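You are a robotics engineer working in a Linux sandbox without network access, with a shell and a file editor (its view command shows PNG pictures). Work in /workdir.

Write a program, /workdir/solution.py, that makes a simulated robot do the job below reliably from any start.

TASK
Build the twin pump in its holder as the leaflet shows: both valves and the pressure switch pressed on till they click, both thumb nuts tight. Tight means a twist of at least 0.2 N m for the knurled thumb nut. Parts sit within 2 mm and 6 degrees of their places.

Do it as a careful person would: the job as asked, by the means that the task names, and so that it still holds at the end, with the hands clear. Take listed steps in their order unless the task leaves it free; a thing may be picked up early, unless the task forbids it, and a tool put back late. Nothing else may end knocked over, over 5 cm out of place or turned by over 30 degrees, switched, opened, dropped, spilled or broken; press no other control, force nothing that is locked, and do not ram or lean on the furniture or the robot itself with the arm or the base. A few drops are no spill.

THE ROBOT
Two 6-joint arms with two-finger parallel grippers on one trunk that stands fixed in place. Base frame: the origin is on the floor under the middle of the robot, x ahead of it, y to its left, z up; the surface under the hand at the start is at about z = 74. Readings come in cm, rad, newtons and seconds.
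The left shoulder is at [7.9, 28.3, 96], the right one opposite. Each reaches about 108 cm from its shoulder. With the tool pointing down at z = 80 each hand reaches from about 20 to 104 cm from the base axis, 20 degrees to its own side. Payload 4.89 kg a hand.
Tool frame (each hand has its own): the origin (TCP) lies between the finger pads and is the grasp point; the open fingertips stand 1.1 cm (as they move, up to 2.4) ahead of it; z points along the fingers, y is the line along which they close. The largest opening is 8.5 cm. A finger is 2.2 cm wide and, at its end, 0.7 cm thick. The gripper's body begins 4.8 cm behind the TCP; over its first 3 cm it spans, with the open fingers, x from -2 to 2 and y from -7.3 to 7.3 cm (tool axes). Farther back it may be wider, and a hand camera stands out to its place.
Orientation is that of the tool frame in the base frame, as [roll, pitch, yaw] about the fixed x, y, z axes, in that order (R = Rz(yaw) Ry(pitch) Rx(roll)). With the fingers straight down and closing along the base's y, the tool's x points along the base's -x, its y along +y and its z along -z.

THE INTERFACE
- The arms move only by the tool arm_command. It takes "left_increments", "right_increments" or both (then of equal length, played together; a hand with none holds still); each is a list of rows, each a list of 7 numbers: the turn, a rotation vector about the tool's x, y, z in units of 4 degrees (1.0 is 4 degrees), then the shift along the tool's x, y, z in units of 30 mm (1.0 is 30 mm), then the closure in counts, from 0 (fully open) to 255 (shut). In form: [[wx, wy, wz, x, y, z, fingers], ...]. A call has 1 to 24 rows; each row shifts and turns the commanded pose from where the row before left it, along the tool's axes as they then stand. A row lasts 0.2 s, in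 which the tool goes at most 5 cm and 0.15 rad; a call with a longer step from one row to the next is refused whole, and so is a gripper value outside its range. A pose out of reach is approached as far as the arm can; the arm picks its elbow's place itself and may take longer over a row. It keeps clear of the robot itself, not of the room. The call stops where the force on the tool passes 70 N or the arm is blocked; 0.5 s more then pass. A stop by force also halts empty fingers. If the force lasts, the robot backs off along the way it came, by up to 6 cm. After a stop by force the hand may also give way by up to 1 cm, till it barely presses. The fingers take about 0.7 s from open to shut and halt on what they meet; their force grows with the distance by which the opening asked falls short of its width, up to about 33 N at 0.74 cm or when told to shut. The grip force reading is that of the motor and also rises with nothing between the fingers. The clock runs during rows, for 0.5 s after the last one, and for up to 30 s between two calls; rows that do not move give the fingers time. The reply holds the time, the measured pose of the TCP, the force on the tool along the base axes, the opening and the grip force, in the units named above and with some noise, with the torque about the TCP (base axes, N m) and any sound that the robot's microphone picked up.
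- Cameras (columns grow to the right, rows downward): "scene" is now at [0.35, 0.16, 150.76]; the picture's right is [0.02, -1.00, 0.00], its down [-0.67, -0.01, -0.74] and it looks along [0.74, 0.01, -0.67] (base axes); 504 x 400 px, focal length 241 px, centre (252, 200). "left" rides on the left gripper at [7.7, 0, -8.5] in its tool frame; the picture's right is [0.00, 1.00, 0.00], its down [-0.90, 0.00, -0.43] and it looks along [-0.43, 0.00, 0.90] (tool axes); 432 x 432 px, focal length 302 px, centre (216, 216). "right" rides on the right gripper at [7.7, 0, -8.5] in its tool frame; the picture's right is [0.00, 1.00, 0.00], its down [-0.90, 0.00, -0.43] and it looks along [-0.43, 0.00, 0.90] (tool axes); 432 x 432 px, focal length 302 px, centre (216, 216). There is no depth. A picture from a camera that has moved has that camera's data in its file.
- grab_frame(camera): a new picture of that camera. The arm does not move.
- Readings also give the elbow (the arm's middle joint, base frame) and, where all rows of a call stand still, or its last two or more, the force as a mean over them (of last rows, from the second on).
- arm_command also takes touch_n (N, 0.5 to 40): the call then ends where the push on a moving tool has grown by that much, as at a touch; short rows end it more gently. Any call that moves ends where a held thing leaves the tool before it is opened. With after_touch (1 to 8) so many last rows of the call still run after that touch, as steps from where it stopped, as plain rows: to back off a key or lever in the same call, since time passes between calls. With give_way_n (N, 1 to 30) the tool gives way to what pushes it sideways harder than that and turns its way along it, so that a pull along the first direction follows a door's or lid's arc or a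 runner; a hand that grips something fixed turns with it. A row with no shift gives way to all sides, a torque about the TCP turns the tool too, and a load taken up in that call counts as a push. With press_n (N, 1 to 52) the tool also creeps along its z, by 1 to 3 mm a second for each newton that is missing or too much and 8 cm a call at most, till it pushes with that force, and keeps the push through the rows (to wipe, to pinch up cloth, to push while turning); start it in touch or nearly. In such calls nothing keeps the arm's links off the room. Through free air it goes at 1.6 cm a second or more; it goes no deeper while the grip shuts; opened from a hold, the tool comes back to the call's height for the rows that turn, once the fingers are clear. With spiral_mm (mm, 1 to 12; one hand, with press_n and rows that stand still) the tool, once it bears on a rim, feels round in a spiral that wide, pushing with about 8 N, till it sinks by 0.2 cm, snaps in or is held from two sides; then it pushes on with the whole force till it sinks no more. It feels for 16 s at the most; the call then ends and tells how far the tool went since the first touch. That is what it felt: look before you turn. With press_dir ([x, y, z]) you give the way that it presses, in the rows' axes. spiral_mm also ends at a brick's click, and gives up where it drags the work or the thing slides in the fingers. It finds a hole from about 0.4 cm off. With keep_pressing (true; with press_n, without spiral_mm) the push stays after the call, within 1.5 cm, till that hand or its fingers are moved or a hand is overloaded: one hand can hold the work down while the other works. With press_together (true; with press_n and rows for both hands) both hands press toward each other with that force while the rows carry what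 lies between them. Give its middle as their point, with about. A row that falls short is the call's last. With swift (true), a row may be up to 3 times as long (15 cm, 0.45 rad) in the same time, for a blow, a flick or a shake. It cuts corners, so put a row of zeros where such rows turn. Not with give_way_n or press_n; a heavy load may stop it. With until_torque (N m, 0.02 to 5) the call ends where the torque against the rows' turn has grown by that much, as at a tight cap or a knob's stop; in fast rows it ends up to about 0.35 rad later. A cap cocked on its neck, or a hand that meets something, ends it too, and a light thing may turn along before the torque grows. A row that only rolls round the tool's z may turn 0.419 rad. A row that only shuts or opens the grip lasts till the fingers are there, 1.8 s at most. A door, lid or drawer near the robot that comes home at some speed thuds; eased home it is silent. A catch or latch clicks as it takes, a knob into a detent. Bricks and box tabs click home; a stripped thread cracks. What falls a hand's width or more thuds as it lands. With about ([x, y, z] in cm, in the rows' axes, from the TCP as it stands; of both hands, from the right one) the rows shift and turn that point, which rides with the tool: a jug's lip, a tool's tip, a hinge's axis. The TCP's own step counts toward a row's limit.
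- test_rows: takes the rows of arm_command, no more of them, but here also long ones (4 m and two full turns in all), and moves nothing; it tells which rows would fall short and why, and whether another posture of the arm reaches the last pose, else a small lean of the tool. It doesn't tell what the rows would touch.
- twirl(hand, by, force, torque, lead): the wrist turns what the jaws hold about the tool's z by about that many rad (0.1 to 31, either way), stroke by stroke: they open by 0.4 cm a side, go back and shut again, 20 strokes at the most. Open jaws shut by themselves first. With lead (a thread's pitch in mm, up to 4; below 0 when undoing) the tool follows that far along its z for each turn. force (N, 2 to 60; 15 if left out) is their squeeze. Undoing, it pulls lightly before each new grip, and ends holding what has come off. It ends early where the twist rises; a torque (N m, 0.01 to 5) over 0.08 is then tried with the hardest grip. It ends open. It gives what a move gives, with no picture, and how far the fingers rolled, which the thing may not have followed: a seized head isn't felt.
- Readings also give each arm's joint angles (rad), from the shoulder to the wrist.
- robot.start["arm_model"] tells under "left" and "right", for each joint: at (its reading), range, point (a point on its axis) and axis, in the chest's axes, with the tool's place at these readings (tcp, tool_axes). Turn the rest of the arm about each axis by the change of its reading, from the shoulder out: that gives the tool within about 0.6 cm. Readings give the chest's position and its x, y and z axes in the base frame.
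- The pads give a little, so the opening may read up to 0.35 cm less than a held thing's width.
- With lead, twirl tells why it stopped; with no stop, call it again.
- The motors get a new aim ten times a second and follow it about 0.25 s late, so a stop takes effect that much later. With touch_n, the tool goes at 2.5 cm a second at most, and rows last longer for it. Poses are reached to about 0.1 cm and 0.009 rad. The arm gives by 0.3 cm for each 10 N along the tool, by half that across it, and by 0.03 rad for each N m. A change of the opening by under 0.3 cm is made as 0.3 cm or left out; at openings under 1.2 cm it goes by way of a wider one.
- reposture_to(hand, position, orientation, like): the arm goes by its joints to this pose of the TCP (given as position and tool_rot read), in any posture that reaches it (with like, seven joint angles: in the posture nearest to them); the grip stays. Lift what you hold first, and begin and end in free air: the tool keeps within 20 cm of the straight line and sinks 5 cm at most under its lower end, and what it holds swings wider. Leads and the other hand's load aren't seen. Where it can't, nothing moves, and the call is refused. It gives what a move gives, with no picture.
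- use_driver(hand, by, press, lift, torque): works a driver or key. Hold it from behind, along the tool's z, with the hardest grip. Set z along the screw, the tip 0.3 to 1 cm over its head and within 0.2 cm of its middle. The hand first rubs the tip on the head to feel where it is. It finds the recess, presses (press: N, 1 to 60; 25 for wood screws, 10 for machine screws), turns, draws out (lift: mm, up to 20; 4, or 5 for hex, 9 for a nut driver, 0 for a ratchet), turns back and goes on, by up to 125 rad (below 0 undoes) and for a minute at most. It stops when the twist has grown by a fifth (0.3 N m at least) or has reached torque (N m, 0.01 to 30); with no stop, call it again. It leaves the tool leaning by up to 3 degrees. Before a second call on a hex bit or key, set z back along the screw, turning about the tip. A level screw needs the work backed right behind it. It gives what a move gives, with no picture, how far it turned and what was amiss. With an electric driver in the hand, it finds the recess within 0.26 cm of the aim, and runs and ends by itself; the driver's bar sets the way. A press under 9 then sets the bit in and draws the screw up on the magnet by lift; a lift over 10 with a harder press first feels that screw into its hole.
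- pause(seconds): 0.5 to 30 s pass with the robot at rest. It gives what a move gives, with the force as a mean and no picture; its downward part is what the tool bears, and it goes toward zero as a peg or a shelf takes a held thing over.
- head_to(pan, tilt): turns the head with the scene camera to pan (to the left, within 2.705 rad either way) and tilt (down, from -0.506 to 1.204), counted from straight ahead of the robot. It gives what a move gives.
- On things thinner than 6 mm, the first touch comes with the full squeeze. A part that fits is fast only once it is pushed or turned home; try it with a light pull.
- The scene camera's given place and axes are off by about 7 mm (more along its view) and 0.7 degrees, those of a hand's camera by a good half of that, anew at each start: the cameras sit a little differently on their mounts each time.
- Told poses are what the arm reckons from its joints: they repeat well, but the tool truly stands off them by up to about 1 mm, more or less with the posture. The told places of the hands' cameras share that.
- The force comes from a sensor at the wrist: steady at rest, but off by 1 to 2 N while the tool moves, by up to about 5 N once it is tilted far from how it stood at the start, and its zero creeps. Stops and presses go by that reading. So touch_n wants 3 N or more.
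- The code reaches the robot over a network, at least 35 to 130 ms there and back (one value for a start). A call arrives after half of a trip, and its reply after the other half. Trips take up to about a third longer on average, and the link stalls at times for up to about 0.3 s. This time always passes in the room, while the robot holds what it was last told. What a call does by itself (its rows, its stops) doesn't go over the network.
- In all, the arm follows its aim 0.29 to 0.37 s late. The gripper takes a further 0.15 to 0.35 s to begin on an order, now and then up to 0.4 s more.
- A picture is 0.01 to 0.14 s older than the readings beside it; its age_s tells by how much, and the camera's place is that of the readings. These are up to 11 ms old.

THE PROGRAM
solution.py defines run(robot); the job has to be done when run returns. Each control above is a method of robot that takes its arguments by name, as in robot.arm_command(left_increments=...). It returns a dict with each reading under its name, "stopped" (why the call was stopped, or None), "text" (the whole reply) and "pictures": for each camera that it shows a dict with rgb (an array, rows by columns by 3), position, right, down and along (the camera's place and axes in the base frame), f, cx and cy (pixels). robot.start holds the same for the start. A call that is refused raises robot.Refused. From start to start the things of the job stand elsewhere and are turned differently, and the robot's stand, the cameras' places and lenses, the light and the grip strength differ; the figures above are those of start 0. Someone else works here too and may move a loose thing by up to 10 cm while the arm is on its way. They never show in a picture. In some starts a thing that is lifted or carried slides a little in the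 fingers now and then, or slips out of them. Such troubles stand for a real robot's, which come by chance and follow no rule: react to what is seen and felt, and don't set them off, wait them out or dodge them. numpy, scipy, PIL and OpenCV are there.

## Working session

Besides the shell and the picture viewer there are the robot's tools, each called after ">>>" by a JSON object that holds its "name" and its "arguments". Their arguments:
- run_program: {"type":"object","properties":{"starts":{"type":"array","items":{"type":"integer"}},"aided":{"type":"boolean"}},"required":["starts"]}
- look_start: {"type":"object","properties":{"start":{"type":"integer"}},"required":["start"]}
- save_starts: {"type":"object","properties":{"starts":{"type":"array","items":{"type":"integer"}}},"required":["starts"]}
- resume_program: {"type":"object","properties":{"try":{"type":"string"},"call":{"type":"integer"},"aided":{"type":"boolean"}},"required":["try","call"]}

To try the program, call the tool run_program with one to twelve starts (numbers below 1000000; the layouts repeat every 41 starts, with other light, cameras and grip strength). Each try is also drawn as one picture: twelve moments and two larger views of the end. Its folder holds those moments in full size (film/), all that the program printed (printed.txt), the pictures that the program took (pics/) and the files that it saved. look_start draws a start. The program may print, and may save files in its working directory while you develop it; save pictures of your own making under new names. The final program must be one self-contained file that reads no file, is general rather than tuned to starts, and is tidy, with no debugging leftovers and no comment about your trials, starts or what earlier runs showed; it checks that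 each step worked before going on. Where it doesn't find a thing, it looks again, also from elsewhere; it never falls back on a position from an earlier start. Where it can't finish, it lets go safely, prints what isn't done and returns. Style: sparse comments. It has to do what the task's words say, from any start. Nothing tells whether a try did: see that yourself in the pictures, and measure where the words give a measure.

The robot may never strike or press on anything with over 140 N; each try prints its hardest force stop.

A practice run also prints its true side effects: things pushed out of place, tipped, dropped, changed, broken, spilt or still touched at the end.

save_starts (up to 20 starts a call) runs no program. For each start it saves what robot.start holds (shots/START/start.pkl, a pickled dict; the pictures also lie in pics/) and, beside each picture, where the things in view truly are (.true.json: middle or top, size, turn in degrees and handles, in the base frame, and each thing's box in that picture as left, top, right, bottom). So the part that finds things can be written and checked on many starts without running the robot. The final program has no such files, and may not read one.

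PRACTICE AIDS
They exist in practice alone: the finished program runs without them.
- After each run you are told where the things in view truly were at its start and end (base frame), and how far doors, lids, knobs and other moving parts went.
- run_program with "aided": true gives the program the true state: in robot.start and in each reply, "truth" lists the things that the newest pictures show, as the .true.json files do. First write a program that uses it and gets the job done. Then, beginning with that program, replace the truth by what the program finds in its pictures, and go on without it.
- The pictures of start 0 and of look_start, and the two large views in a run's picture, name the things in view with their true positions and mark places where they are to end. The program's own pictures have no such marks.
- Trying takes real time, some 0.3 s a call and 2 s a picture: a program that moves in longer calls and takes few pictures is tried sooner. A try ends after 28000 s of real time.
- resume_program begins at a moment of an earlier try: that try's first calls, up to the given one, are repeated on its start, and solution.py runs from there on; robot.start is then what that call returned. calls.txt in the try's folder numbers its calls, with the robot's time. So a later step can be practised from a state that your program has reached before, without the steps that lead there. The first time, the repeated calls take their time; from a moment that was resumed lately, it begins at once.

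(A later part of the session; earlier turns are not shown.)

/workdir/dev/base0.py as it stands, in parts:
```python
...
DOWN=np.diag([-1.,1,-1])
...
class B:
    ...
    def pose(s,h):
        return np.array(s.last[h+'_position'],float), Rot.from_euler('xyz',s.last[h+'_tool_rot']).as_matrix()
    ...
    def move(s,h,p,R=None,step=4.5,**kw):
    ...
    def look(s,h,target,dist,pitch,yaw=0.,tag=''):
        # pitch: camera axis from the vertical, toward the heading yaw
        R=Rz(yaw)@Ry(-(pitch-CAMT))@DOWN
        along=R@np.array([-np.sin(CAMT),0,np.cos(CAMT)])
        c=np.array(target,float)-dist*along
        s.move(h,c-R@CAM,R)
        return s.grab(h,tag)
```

>>> {"name": "run_program", "arguments": {"starts": [0], "aided": true}}

```text
start 0: the program ran to its end; ended at 30 s after 33 calls; force stops 0; side effects: none; picture: runs/005_start0/film.png
truly, at the start (base frame, cm): twin motor unit middle [93.2, 33.9, 80.9], turned -173.0 degrees; brass drive hub middle [73.5, 25.4, 74.8], turned -81.0 degrees; hub bearing middle [74.3, 10.2, 74.4], turned 100.0 degrees; wobble plate middle [59.3, 20.2, 74.8], turned 126.0 degrees; twin pump diaphragm middle [74.2, 39.3, 74.6], turned -157.0 degrees; valve plate middle [90.1, 7.4, 74.7], turned -162.0 degrees; brass drive hub middle [68.0, 18.5, 74.8], turned -138.0 degrees; hub bearing middle [68.8, 28.0, 74.4], turned -109.0 degrees; wobble plate middle [52.3, 23.3, 74.8], turned -160.0 degrees; twin pump diaphragm middle [90.4, 21.5, 74.6], turned -5.0 degrees; valve plate middle [52.9, -0.9, 74.7], turned -179.0 degrees; drive housing middle [58.8, -25.3, 75.8], turned -66.0 degrees; head gasket middle [90.4, -21.9, 75.9], turned -90.0 degrees; twin pump head middle [74.6, -24.3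, 75.6], turned -95.0 degrees; umbrella valve middle [95.5, -9.4, 74.8], turned -90.0 degrees; knurled thumb nut middle [51.9, 6.3, 74.7], turned -133.0 degrees
truly, at the end (base frame, cm): twin motor unit middle [93.2, 33.9, 80.9], turned -173.0 degrees; brass drive hub middle [73.5, 25.4, 74.8], turned -81.0 degrees; hub bearing middle [74.3, 10.2, 74.4], turned 100.0 degrees; wobble plate middle [59.3, 20.2, 74.8], turned 126.0 degrees; twin pump diaphragm middle [74.2, 39.3, 74.6], turned -157.0 degrees; valve plate middle [90.1, 7.4, 74.7], turned -162.0 degrees; brass drive hub middle [68.0, 18.5, 74.8], turned -138.0 degrees; hub bearing middle [68.8, 28.0, 74.4], turned -109.0 degrees; wobble plate middle [52.3, 23.3, 74.8], turned -160.0 degrees; twin pump diaphragm middle [90.4, 21.5, 74.6], turned -5.0 degrees; valve plate middle [52.9, -0.9, 74.7], turned -179.0 degrees; drive housing middle [58.8, -25.3, 75.8], turned -66.0 degrees; head gasket middle [90.4, -21.9, 75.9], turned -90.0 degrees; twin pump head middle [74.6, -24.3, 75.6], turned -95.0 degrees; umbrella valve middle [95.5, -9.4, 74.8], turned -90.0 degrees; knurled thumb nut middle [51.9, 6.3, 74.7], turned -133.0 degrees
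move right [84.72 -3.   97.55] err [-0.01  0.05  0.03] 0.23 t 2.5 []
move right [114.41   9.5  103.7 ] err [-14.05  -5.88  -2.82] 9.18 t 5.1 []
move right [114.29   1.5  103.7 ] err [-13.78   2.02  -2.86] 9.12 t 6.3 []
move right [114.17  -6.5  103.7 ] err [-13.5    9.72  -2.79] 9.12 t 7.5 []
move right [114.05 -14.5  103.7 ] err [-11.99  15.65  -2.48] 7.7 t 8.9 []
move right [113.93 -22.5  103.7 ] err [-5.55 10.67 -1.29] 3.64 t 11.3 []
move right [110.11   9.5   96.25] err [ -1.87 -20.93   6.1 ] 3.53 t 12.5 []
move right [109.99   1.5   96.25] err [ -1.77 -12.55   5.89] 3.01 t 13.7 []
move right [109.87  -6.5   96.25] err [-1.69 -4.05  5.09] 2.5 t 15.0 []
move right [109.75 -14.5   96.25] err [-0.02  0.03  0.01] 0.51 t 16.6 []
move right [109.63 -22.5   96.25] err [-0.02 -0.06  0.03] 0.18 t 18.4 []
move right [105.81   9.5   88.8 ] err [  1.94 -17.06   3.87] 0.19 t 20.8 []
move right [105.69   1.5   88.8 ] err [ 1.71 -8.22  3.5 ] 0.18 t 22.0 []
move right [105.57  -6.5   88.8 ] err [-0.01 -0.03  0.07] 0.32 t 23.4 []
move right [105.45 -14.5   88.8 ] err [-0.02  0.02 -0.08] 0.25 t 25.2 []
move right [105.33 -22.5   88.8 ] err [0.02 0.   0.08] 0.25 t 27.0 []
move right [ 60. -25. 107.] err [ 0.01 -0.2   0.04] 0.42 t 30.1 []
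clock: 30.1
left_position: [53.75, 35.05, 109.31]
left_tool_rot: [-3.142, 0.0, 3.14]
left_wrist_force: [-0.3, 0.1, -0.1]
left_torque: [0.0, -0.04, 0.0]
left_grip_width: 8.52
left_gripper_force: 0.1
left_joint angles: [-0.138, -0.059, 0.0, 1.754, 1.695, 1.571, -0.14]
left_elbow: [3.58, 41.0, 138.41]
right_position: [60.01, -25.2, 107.04]
right_tool_rot: [-3.139, 0.005, -3.137]
right_wrist_force: [-0.3, -0.3, -0.2]
right_torque: [0.06, -0.03, 0.0]
right_grip_width: 8.52
right_gripper_force: 0.0
right_joint angles: [0.065, 0.148, 0.0, 1.599, 1.752, 1.573, 0.059]
right_elbow: [12.19, -40.89, 137.99]
right joints allow a turn about the tool's z of: [2.967, -2.967]
chest position: [-0.01, 0.02, 96.01]
chest axes: [[1.0, -0.0001, 0.0001], [0.0001, 1.0, 0.0], [-0.0001, 0.0, 1.0]]
head pan, tilt: [0.019, 0.737]
```

```bash
cd /workdir; cat > dev/util.py <<'E'
import numpy as np, cv2, pickle, glob, json
def load(run):
    return [pickle.load(open(f,'rb')) for f in sorted(glob.glob(f'/workdir/runs/{run}*/g*.pkl'))]
def proj(pic,P):
    d=np.asarray(P,float)-pic['position']
    z=d@pic['along']
    return np.stack([pic['cx']+pic['f']*(d@pic['right'])/z,pic['cy']+pic['f']*(d@pic['down'])/z],-1)
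def rect(pic,o,u,v,w,h,res):
    a,b=np.meshgrid(np.arange(w*res)/res,np.arange(h*res)/res)
    P=np.array(o)+a[...,None]*np.array(u)+b[...,None]*np.array(v)
    m=proj(pic,P).astype(np.float32)-.5
    return cv2.remap(pic['rgb'],m[...,0],m[...,1],cv2.INTER_CUBIC)
def save(name,img):
    cv2.imwrite('/workdir/pics/'+name+'.png',img[...,::-1] if img.ndim==3 else img)
def tile(imgs,cols):
    h=max(i.shape[0] for i in imgs);w=max(i.shape[1] for i in imgs)
    rows=(len(imgs)+cols-1)//cols
    out=np.zeros((rows*h,cols*w,3),np.uint8)
    for k,i in enumerate(imgs):
        if i.ndim==2: i=np.dstack([i]*3)
        out[k//cols*h:k//cols*h+i.shape[0],k%cols*w:k%cols*w+i.shape[1]]=i
    return out
E
cd dev; python3 -c "
from util import *
L=load('005')
save('t',tile([d['pic']['rgb'][::-1,::-1] for d in L[1:]],4))
"
```

```text
(no output)
```

View /workdir/pics/t.png

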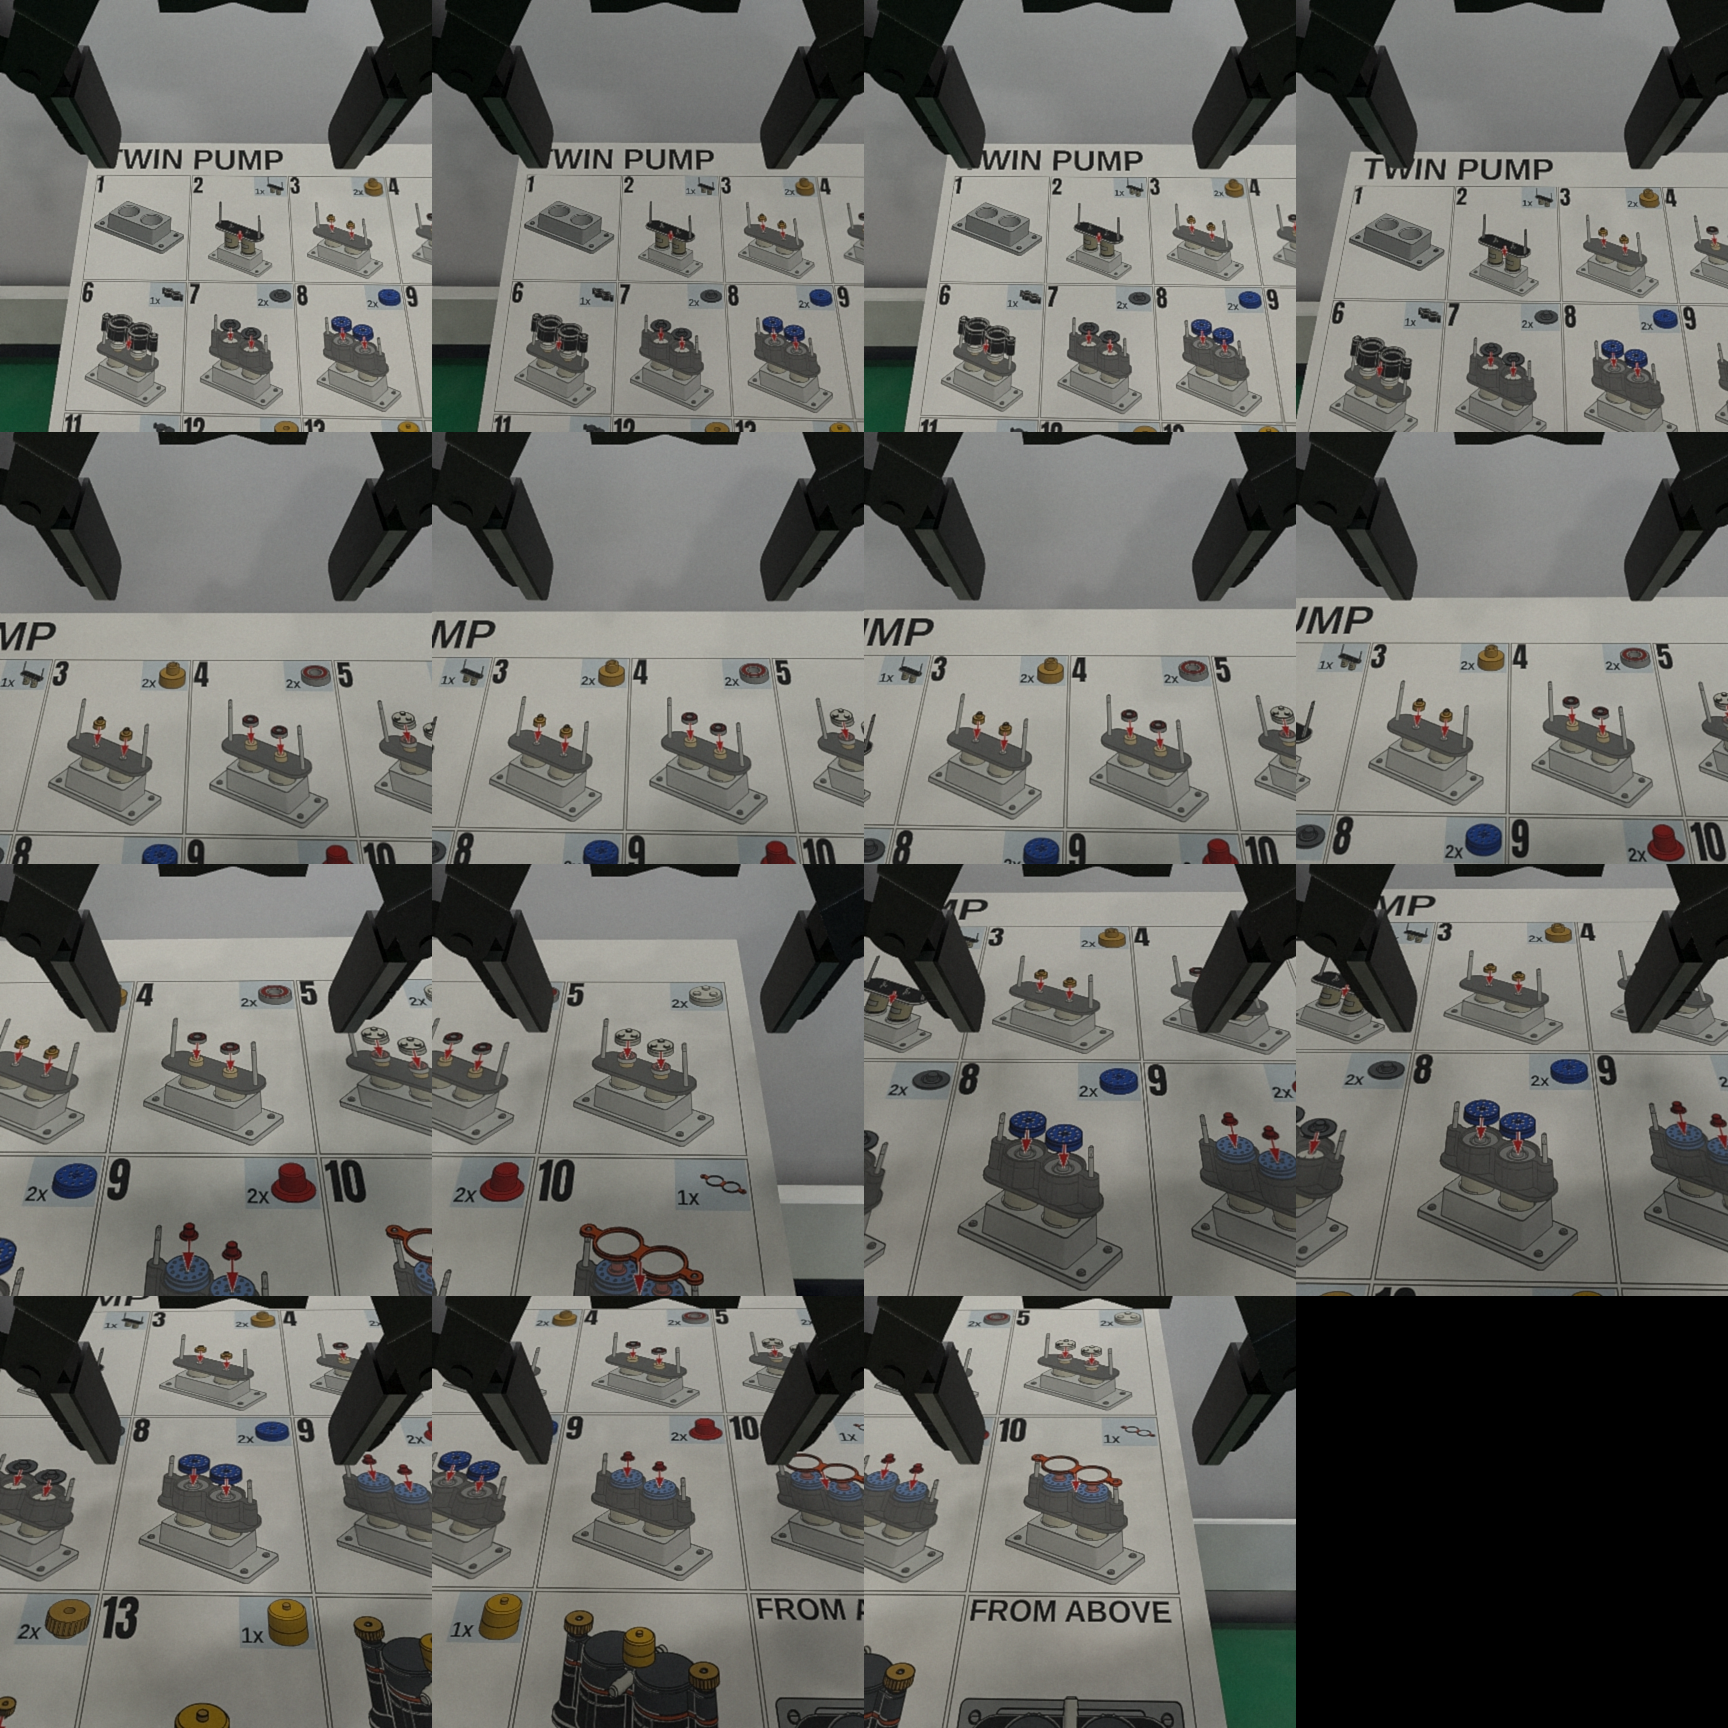

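```bash
cd /workdir; cat dev/base0.py > solution.py; cat >> solution.py <<'E'
def run(robot):
    b=B(robot)
    r=np.radians
    up=np.array([.5,0,.866])
    b.look('right',[106,-10,84],36,r(65),0,'leaf')
    for y in (-22.5,-14.5,-6.5):
        b.look('right',np.array([100.7,y,74])+up*5,14.5,r(60),0,'leaf')
    b.move('right',[70,-25,100],DOWN)
    for n,p,ds in (('housing',[58.8,-25.3,76],17),('head',[74.6,-24.3,76],17),('gasket',[90.4,-21.9,76],17),('valve',[92,-10,75],15),('switch',[86,-5,75],16),('holder',[72,0,77],18),('nut',[61,-13,75],15),('vplate',[52.9,-0.9,75],15)):
        b.look('right',p,ds,r(25 if p[0]>80 else 0),0,n)
        b.look('right',p,ds,r(55),0,n)
        if n in('housing','head','holder'):
            b.look('right',p,ds+2,r(55),r(70),n)
        b.move('right',b.pose('right')[0]+[0,0,6])
    b.move('right',[55,-30,100],DOWN)
    for n,p,ds in (('wobble',[52.3,23.3,75],15),('hub',[68,18.5,75],15),('bearing',[68.8,28,74.5],15),('dia',[74.2,39.3,74.6],15)):
        b.look('left',p,ds,0,0,n)
        b.look('left',p,ds,r(55),0,n)
        b.move('left',b.pose('left')[0]+[0,0,6])
    b.move('left',[75,30,100],DOWN)
    b.look('left',[93.2,33.9,81],23,r(25),0,'motor')
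    b.move('left',[75,20,100],DOWN)
    b.look('left',[93.2,33.9,81],23,r(65),r(50),'motor')
    b.move('left',[75,20,100],DOWN)
    b.look('left',[106,5,84],36,r(65),0,'leaf')
    for y in (9.5,1.5):
        b.look('left',np.array([100.7,y,74])+up*5,14.5,r(60),0,'leaf')
    b.move('left',[70,20,100],DOWN)
E
```

```text
(no output)
```

>>> {"name": "run_program", "arguments": {"starts": [0], "aided": true}}

```text
start 0: the program ran to its end; ended at 112 s after 90 calls; force stops 0; side effects: none; picture: runs/006_start0/film.png
truly, at the start (base frame, cm): twin motor unit middle [93.2, 33.9, 80.9], turned -173.0 degrees; brass drive hub middle [73.5, 25.4, 74.8], turned -81.0 degrees; hub bearing middle [74.3, 10.2, 74.4], turned 100.0 degrees; wobble plate middle [59.3, 20.2, 74.8], turned 126.0 degrees; twin pump diaphragm middle [74.2, 39.3, 74.6], turned -157.0 degrees; valve plate middle [90.1, 7.4, 74.7], turned -162.0 degrees; brass drive hub middle [68.0, 18.5, 74.8], turned -138.0 degrees; hub bearing middle [68.8, 28.0, 74.4], turned -109.0 degrees; wobble plate middle [52.3, 23.3, 74.8], turned -160.0 degrees; twin pump diaphragm middle [90.4, 21.5, 74.6], turned -5.0 degrees; valve plate middle [52.9, -0.9, 74.7], turned -179.0 degrees; drive housing middle [58.8, -25.3, 75.8], turned -66.0 degrees; head gasket middle [90.4, -21.9, 75.9], turned -90.0 degrees; twin pump head middle [74.6, -24.3, 75.6], turned -95.0 degrees; umbrella valve middle [95.5, -9.4, 74.8], turned -90.0 degrees; knurled thumb nut middle [51.9, 6.3, 74.7], turned -133.0 degrees
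truly, at the end (base frame, cm): twin motor unit middle [93.2, 33.9, 80.9], turned -173.0 degrees; wobble plate middle [59.3, 20.2, 74.8], turned 126.0 degrees; twin pump diaphragm middle [74.2, 39.3, 74.6], turned -157.0 degrees; valve plate middle [90.1, 7.4, 74.7], turned -162.0 degrees; wobble plate middle [52.3, 23.3, 74.8], turned -160.0 degrees; twin pump diaphragm middle [90.4, 21.5, 74.6], turned -5.0 degrees; valve plate middle [52.9, -0.9, 74.7], turned -179.0 degrees; drive housing middle [58.8, -25.3, 75.8], turned -66.0 degrees; head gasket middle [90.4, -21.9, 75.9], turned -90.0 degrees; twin pump head middle [74.6, -24.3, 75.6], turned -95.0 degrees; umbrella valve middle [95.5, -9.4, 74.8], turned -90.0 degrees; knurled thumb nut middle [51.9, 6.3, 74.7], turned -133.0 degrees; knurled thumb nut middle [60.6, -12.9, 74.7], turned 52.0 degrees; pressure switch middle [85.9, -6.5, 75.3], turned 54.0 degrees; seal board middle [88.4, -21.9, 74.9], turned -90.0 degrees
 t 38.3 []
move right [90.59 -9.97 86.06] err [ 0.   -0.06 -0.03] 0.16 t 39.7 []
move right [86.86 -5.   80.93] err [-0.04  0.07 -0.04] 0.13 t 41.3 []
move right [83.78 -5.   80.56] err [ 0.06 -0.02  0.09] 0.46 t 43.1 []
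move right [83.84 -5.02 86.65] err [ 0.02 -0.02 -0.07] 0.16 t 44.5 []
move right [75.28  0.   84.01] err [-0.11 -0.02  0.11] 0.27 t 46.8 []
move right [68.14  0.   83.71] err [ 0.05 -0.06 -0.  ] 0.24 t 49.2 []
move right [70.12 -5.17 84.86] err [ 0.02 -0.   -0.01] 0.23 t 52.1 []
move right [70.14 -5.17 90.85] err [ 0.03  0.   -0.03] 0.11 t 53.5 []
move right [ 64.28 -13.    79.01] err [-0.05  0.03  0.07] 0.26 t 56.5 []
move right [ 59.6  -13.    79.99] err [ 0.  0. -0.] 0.56 t 59.1 []
move right [ 59.6  -13.    85.99] err [ 0.02  0.03 -0.02] 0.0 t 60.5 []
move right [56.18 -0.9  79.01] err [ 0.05  0.02 -0.06] 0.49 t 62.8 []
move right [51.5  -0.9  79.99] err [ 0.01 -0.01  0.06] 0.61 t 65.2 []
move right [51.51 -0.91 86.05] err [ 0.04  0.01 -0.03] 0.11 t 66.5 []
move right [ 55. -30. 100.] err [0.06 0.08 0.07] 0.23 t 69.0 []
move left [55.58 23.3  79.01] err [ 0.01 -0.06  0.02] 0.26 t 71.4 []
move left [50.9  23.3  79.99] err [-0.03  0.06  0.03] 0.16 t 73.8 []
move left [50.87 23.36 86.02] err [ 0.04  0.09 -0.02] 0.07 t 75.2 []
move left [71.28 18.5  79.01] err [-0.03  0.    0.03] 0.43 t 77.5 []
move left [66.6  18.5  79.99] err [ 0.06 -0.08 -0.  ] 0.21 t 79.9 []
move left [66.66 18.42 85.99] err [ 0.01  0.02 -0.05] 0.11 t 81.3 []
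move left [72.08 28.   78.51] err [-0.03  0.03  0.02] 0.38 t 83.5 []
move left [67.4  28.   79.49] err [-0.08  0.02 -0.02] 0.34 t 85.9 []
move left [67.32 28.02 85.47] err [ 0.08 -0.05 -0.01] 0.13 t 87.2 []
move left [77.48 39.3  78.61] err [-0.04  0.   -0.05] 0.33 t 89.5 []
move left [72.8  39.3  79.59] err [ 0.01 -0.01  0.1 ] 0.42 t 91.9 []
move left [72.81 39.29 85.69] err [-0.01  0.02 -0.11] 0.0 t 93.3 []
move left [ 75.  30. 100.] err [-0.04  0.04  0.1 ] 0.17 t 94.9 []
move left [91.1  33.9  93.27] err [-0.07  0.01 -0.02] 0.26 t 96.6 []
move left [ 75.  20. 100.] err [ 0.09  0.   -0.03] 0.4 t 98.6 []
move left [87.09 26.62 89.05] err [-0.06  0.03 -0.02] 0.51 t 101.0 []
move left [ 75.  20. 100.] err [-0.05 -0.06  0.01] 0.48 t 103.6 []
move left [84.72  5.   97.55] err [-0.    0.06 -0.03] 0.3 t 105.5 []
move left [101.8    9.5   82.93] err [-0.01  0.04  0.05] 0.45 t 107.7 []
move left [101.8    1.5   82.93] err [-0.04  0.98 -0.1 ] 0.46 t 109.0 []
move left [ 70.  20. 100.] err [0.   0.1  0.01] 0.64 t 112.2 []
```

```bash
cd /workdir/dev; python3 -c "
from util import *
L=load('006')
seen={}
for i,d in enumerate(L):
    print(i,d['tag'],end='; ')
    for t in d['truth']: seen[(t['name'],tuple(t.get('centre',[])))]=t
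print()
for t in seen.values(): t.pop('box',None); print(t)
up=lambda d:cv2.resize(d['pic']['rgb'][::-1,::-1],None,fx=1.5,fy=1.5,interpolation=cv2.INTER_CUBIC)
save('t',tile([up(d) for d in L if d['tag']=='leaf'][1:],3))
up=lambda d:cv2.resize(d['pic']['rgb'][::-1,::-1][66:366,46:386],None,fx=2,fy=2,interpolation=cv2.INTER_CUBIC)
save('t2',tile([up(d) for d in L if d['tag'] in ('housing','head','holder')],3))
up=lambda d:cv2.resize(d['pic']['rgb'][::-1,::-1],None,fx=2,fy=2,interpolation=cv2.INTER_CUBIC)
save('t3',tile([up(d) for d in L if d['tag'] in ('gasket','motor')],2))
"
```

```text
0 leaf; 1 leaf; 2 leaf; 3 leaf; 4 housing; 5 housing; 6 housing; 7 head; 8 head; 9 head; 10 gasket; 11 gasket; 12 valve; 13 valve; 14 switch; 15 switch; 16 holder; 17 holder; 18 holder; 19 nut; 20 nut; 21 vplate; 22 vplate; 23 wobble; 24 wobble; 25 hub; 26 hub; 27 bearing; 28 bearing; 29 dia; 30 dia; 31 motor; 32 motor; 33 leaf; 34 leaf; 35 leaf; 
{'name': 'twin motor unit', 'centre': [93.2, 33.9, 80.9], 'size': [15.4, 5.2, 13.9], 'yaw': -173.0, 'tilt': 0, 'foot_top_z': [74.0, 87.9]}
{'name': 'brass drive hub', 'centre': [73.5, 25.4, 74.8], 'size': [2.0, 2.0, 1.7], 'yaw': -81.0, 'tilt': 0, 'foot_top_z': [74.0, 75.7]}
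{'name': 'hub bearing', 'centre': [74.3, 10.2, 74.4], 'size': [2.6, 2.6, 0.8], 'yaw': 100.0, 'tilt': 0, 'foot_top_z': [74.0, 74.8]}
{'name': 'wobble plate', 'centre': [59.3, 20.2, 74.8], 'size': [3.6, 3.6, 1.5], 'yaw': 126.0, 'tilt': 0, 'foot_top_z': [74.0, 75.5]}
{'name': 'twin pump diaphragm', 'centre': [74.2, 39.3, 74.6], 'size': [4.6, 4.6, 1.2], 'yaw': -157.0, 'tilt': 0, 'foot_top_z': [74.0, 75.2]}
{'name': 'valve plate', 'centre': [90.1, 7.4, 74.7], 'size': [4.6, 4.6, 1.4], 'yaw': -162.0, 'tilt': 0, 'foot_top_z': [74.0, 75.4]}
{'name': 'brass drive hub', 'centre': [68.0, 18.5, 74.8], 'size': [2.0, 2.0, 1.7], 'yaw': -138.0, 'tilt': 0, 'foot_top_z': [74.0, 75.7]}
{'name': 'hub bearing', 'centre': [68.8, 28.0, 74.4], 'size': [2.6, 2.6, 0.8], 'yaw': -109.0, 'tilt': 0, 'foot_top_z': [74.0, 74.8]}
{'name': 'wobble plate', 'centre': [52.3, 23.3, 74.8], 'size': [3.6, 3.6, 1.5], 'yaw': -160.0, 'tilt': 0, 'foot_top_z': [74.0, 75.5]}
{'name': 'twin pump diaphragm', 'centre': [90.4, 21.5, 74.6], 'size': [4.6, 4.6, 1.2], 'yaw': -5.0, 'tilt': 0, 'foot_top_z': [74.0, 75.2]}
{'name': 'valve plate', 'centre': [52.9, -0.9, 74.7], 'size': [4.6, 4.6, 1.4], 'yaw': -179.0, 'tilt': 0, 'foot_top_z': [74.0, 75.4]}
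{'name': 'drive housing', 'centre': [58.8, -25.3, 75.8], 'size': [15.4, 5.4, 3.6], 'yaw': -66.0, 'tilt': 0, 'foot_top_z': [74.0, 77.6]}
{'name': 'head gasket', 'centre': [90.4, -21.9, 75.9], 'size': [15.4, 5.4, 0.4], 'yaw': -90.0, 'tilt': 0, 'foot_top_z': [75.7, 76.1]}
{'name': 'twin pump head', 'centre': [74.6, -24.3, 75.6], 'size': [15.4, 7.6, 3.1], 'yaw': -95.0, 'tilt': 0, 'foot_top_z': [74.0, 77.1]}
{'name': 'umbrella valve', 'centre': [95.5, -9.4, 74.8], 'size': [2.0, 2.0, 1.5], 'yaw': -90.0, 'tilt': 0, 'foot_top_z': [74.0, 75.5]}
{'name': 'knurled thumb nut', 'centre': [51.9, 6.3, 74.7], 'size': [2.6, 2.6, 1.4], 'yaw': -133.0, 'tilt': 0, 'foot_top_z': [74.0, 75.4]}
{'name': 'knurled thumb nut', 'centre': [60.6, -12.9, 74.7], 'size': [2.6, 2.6, 1.4], 'yaw': 52.0, 'tilt': 0, 'foot_top_z': [74.0, 75.4]}
{'name': 'umbrella valve', 'centre': [91.1, -9.1, 74.8], 'size': [2.0, 2.0, 1.5], 'yaw': -151.0, 'tilt': 0, 'foot_top_z': [74.0, 75.5]}
```

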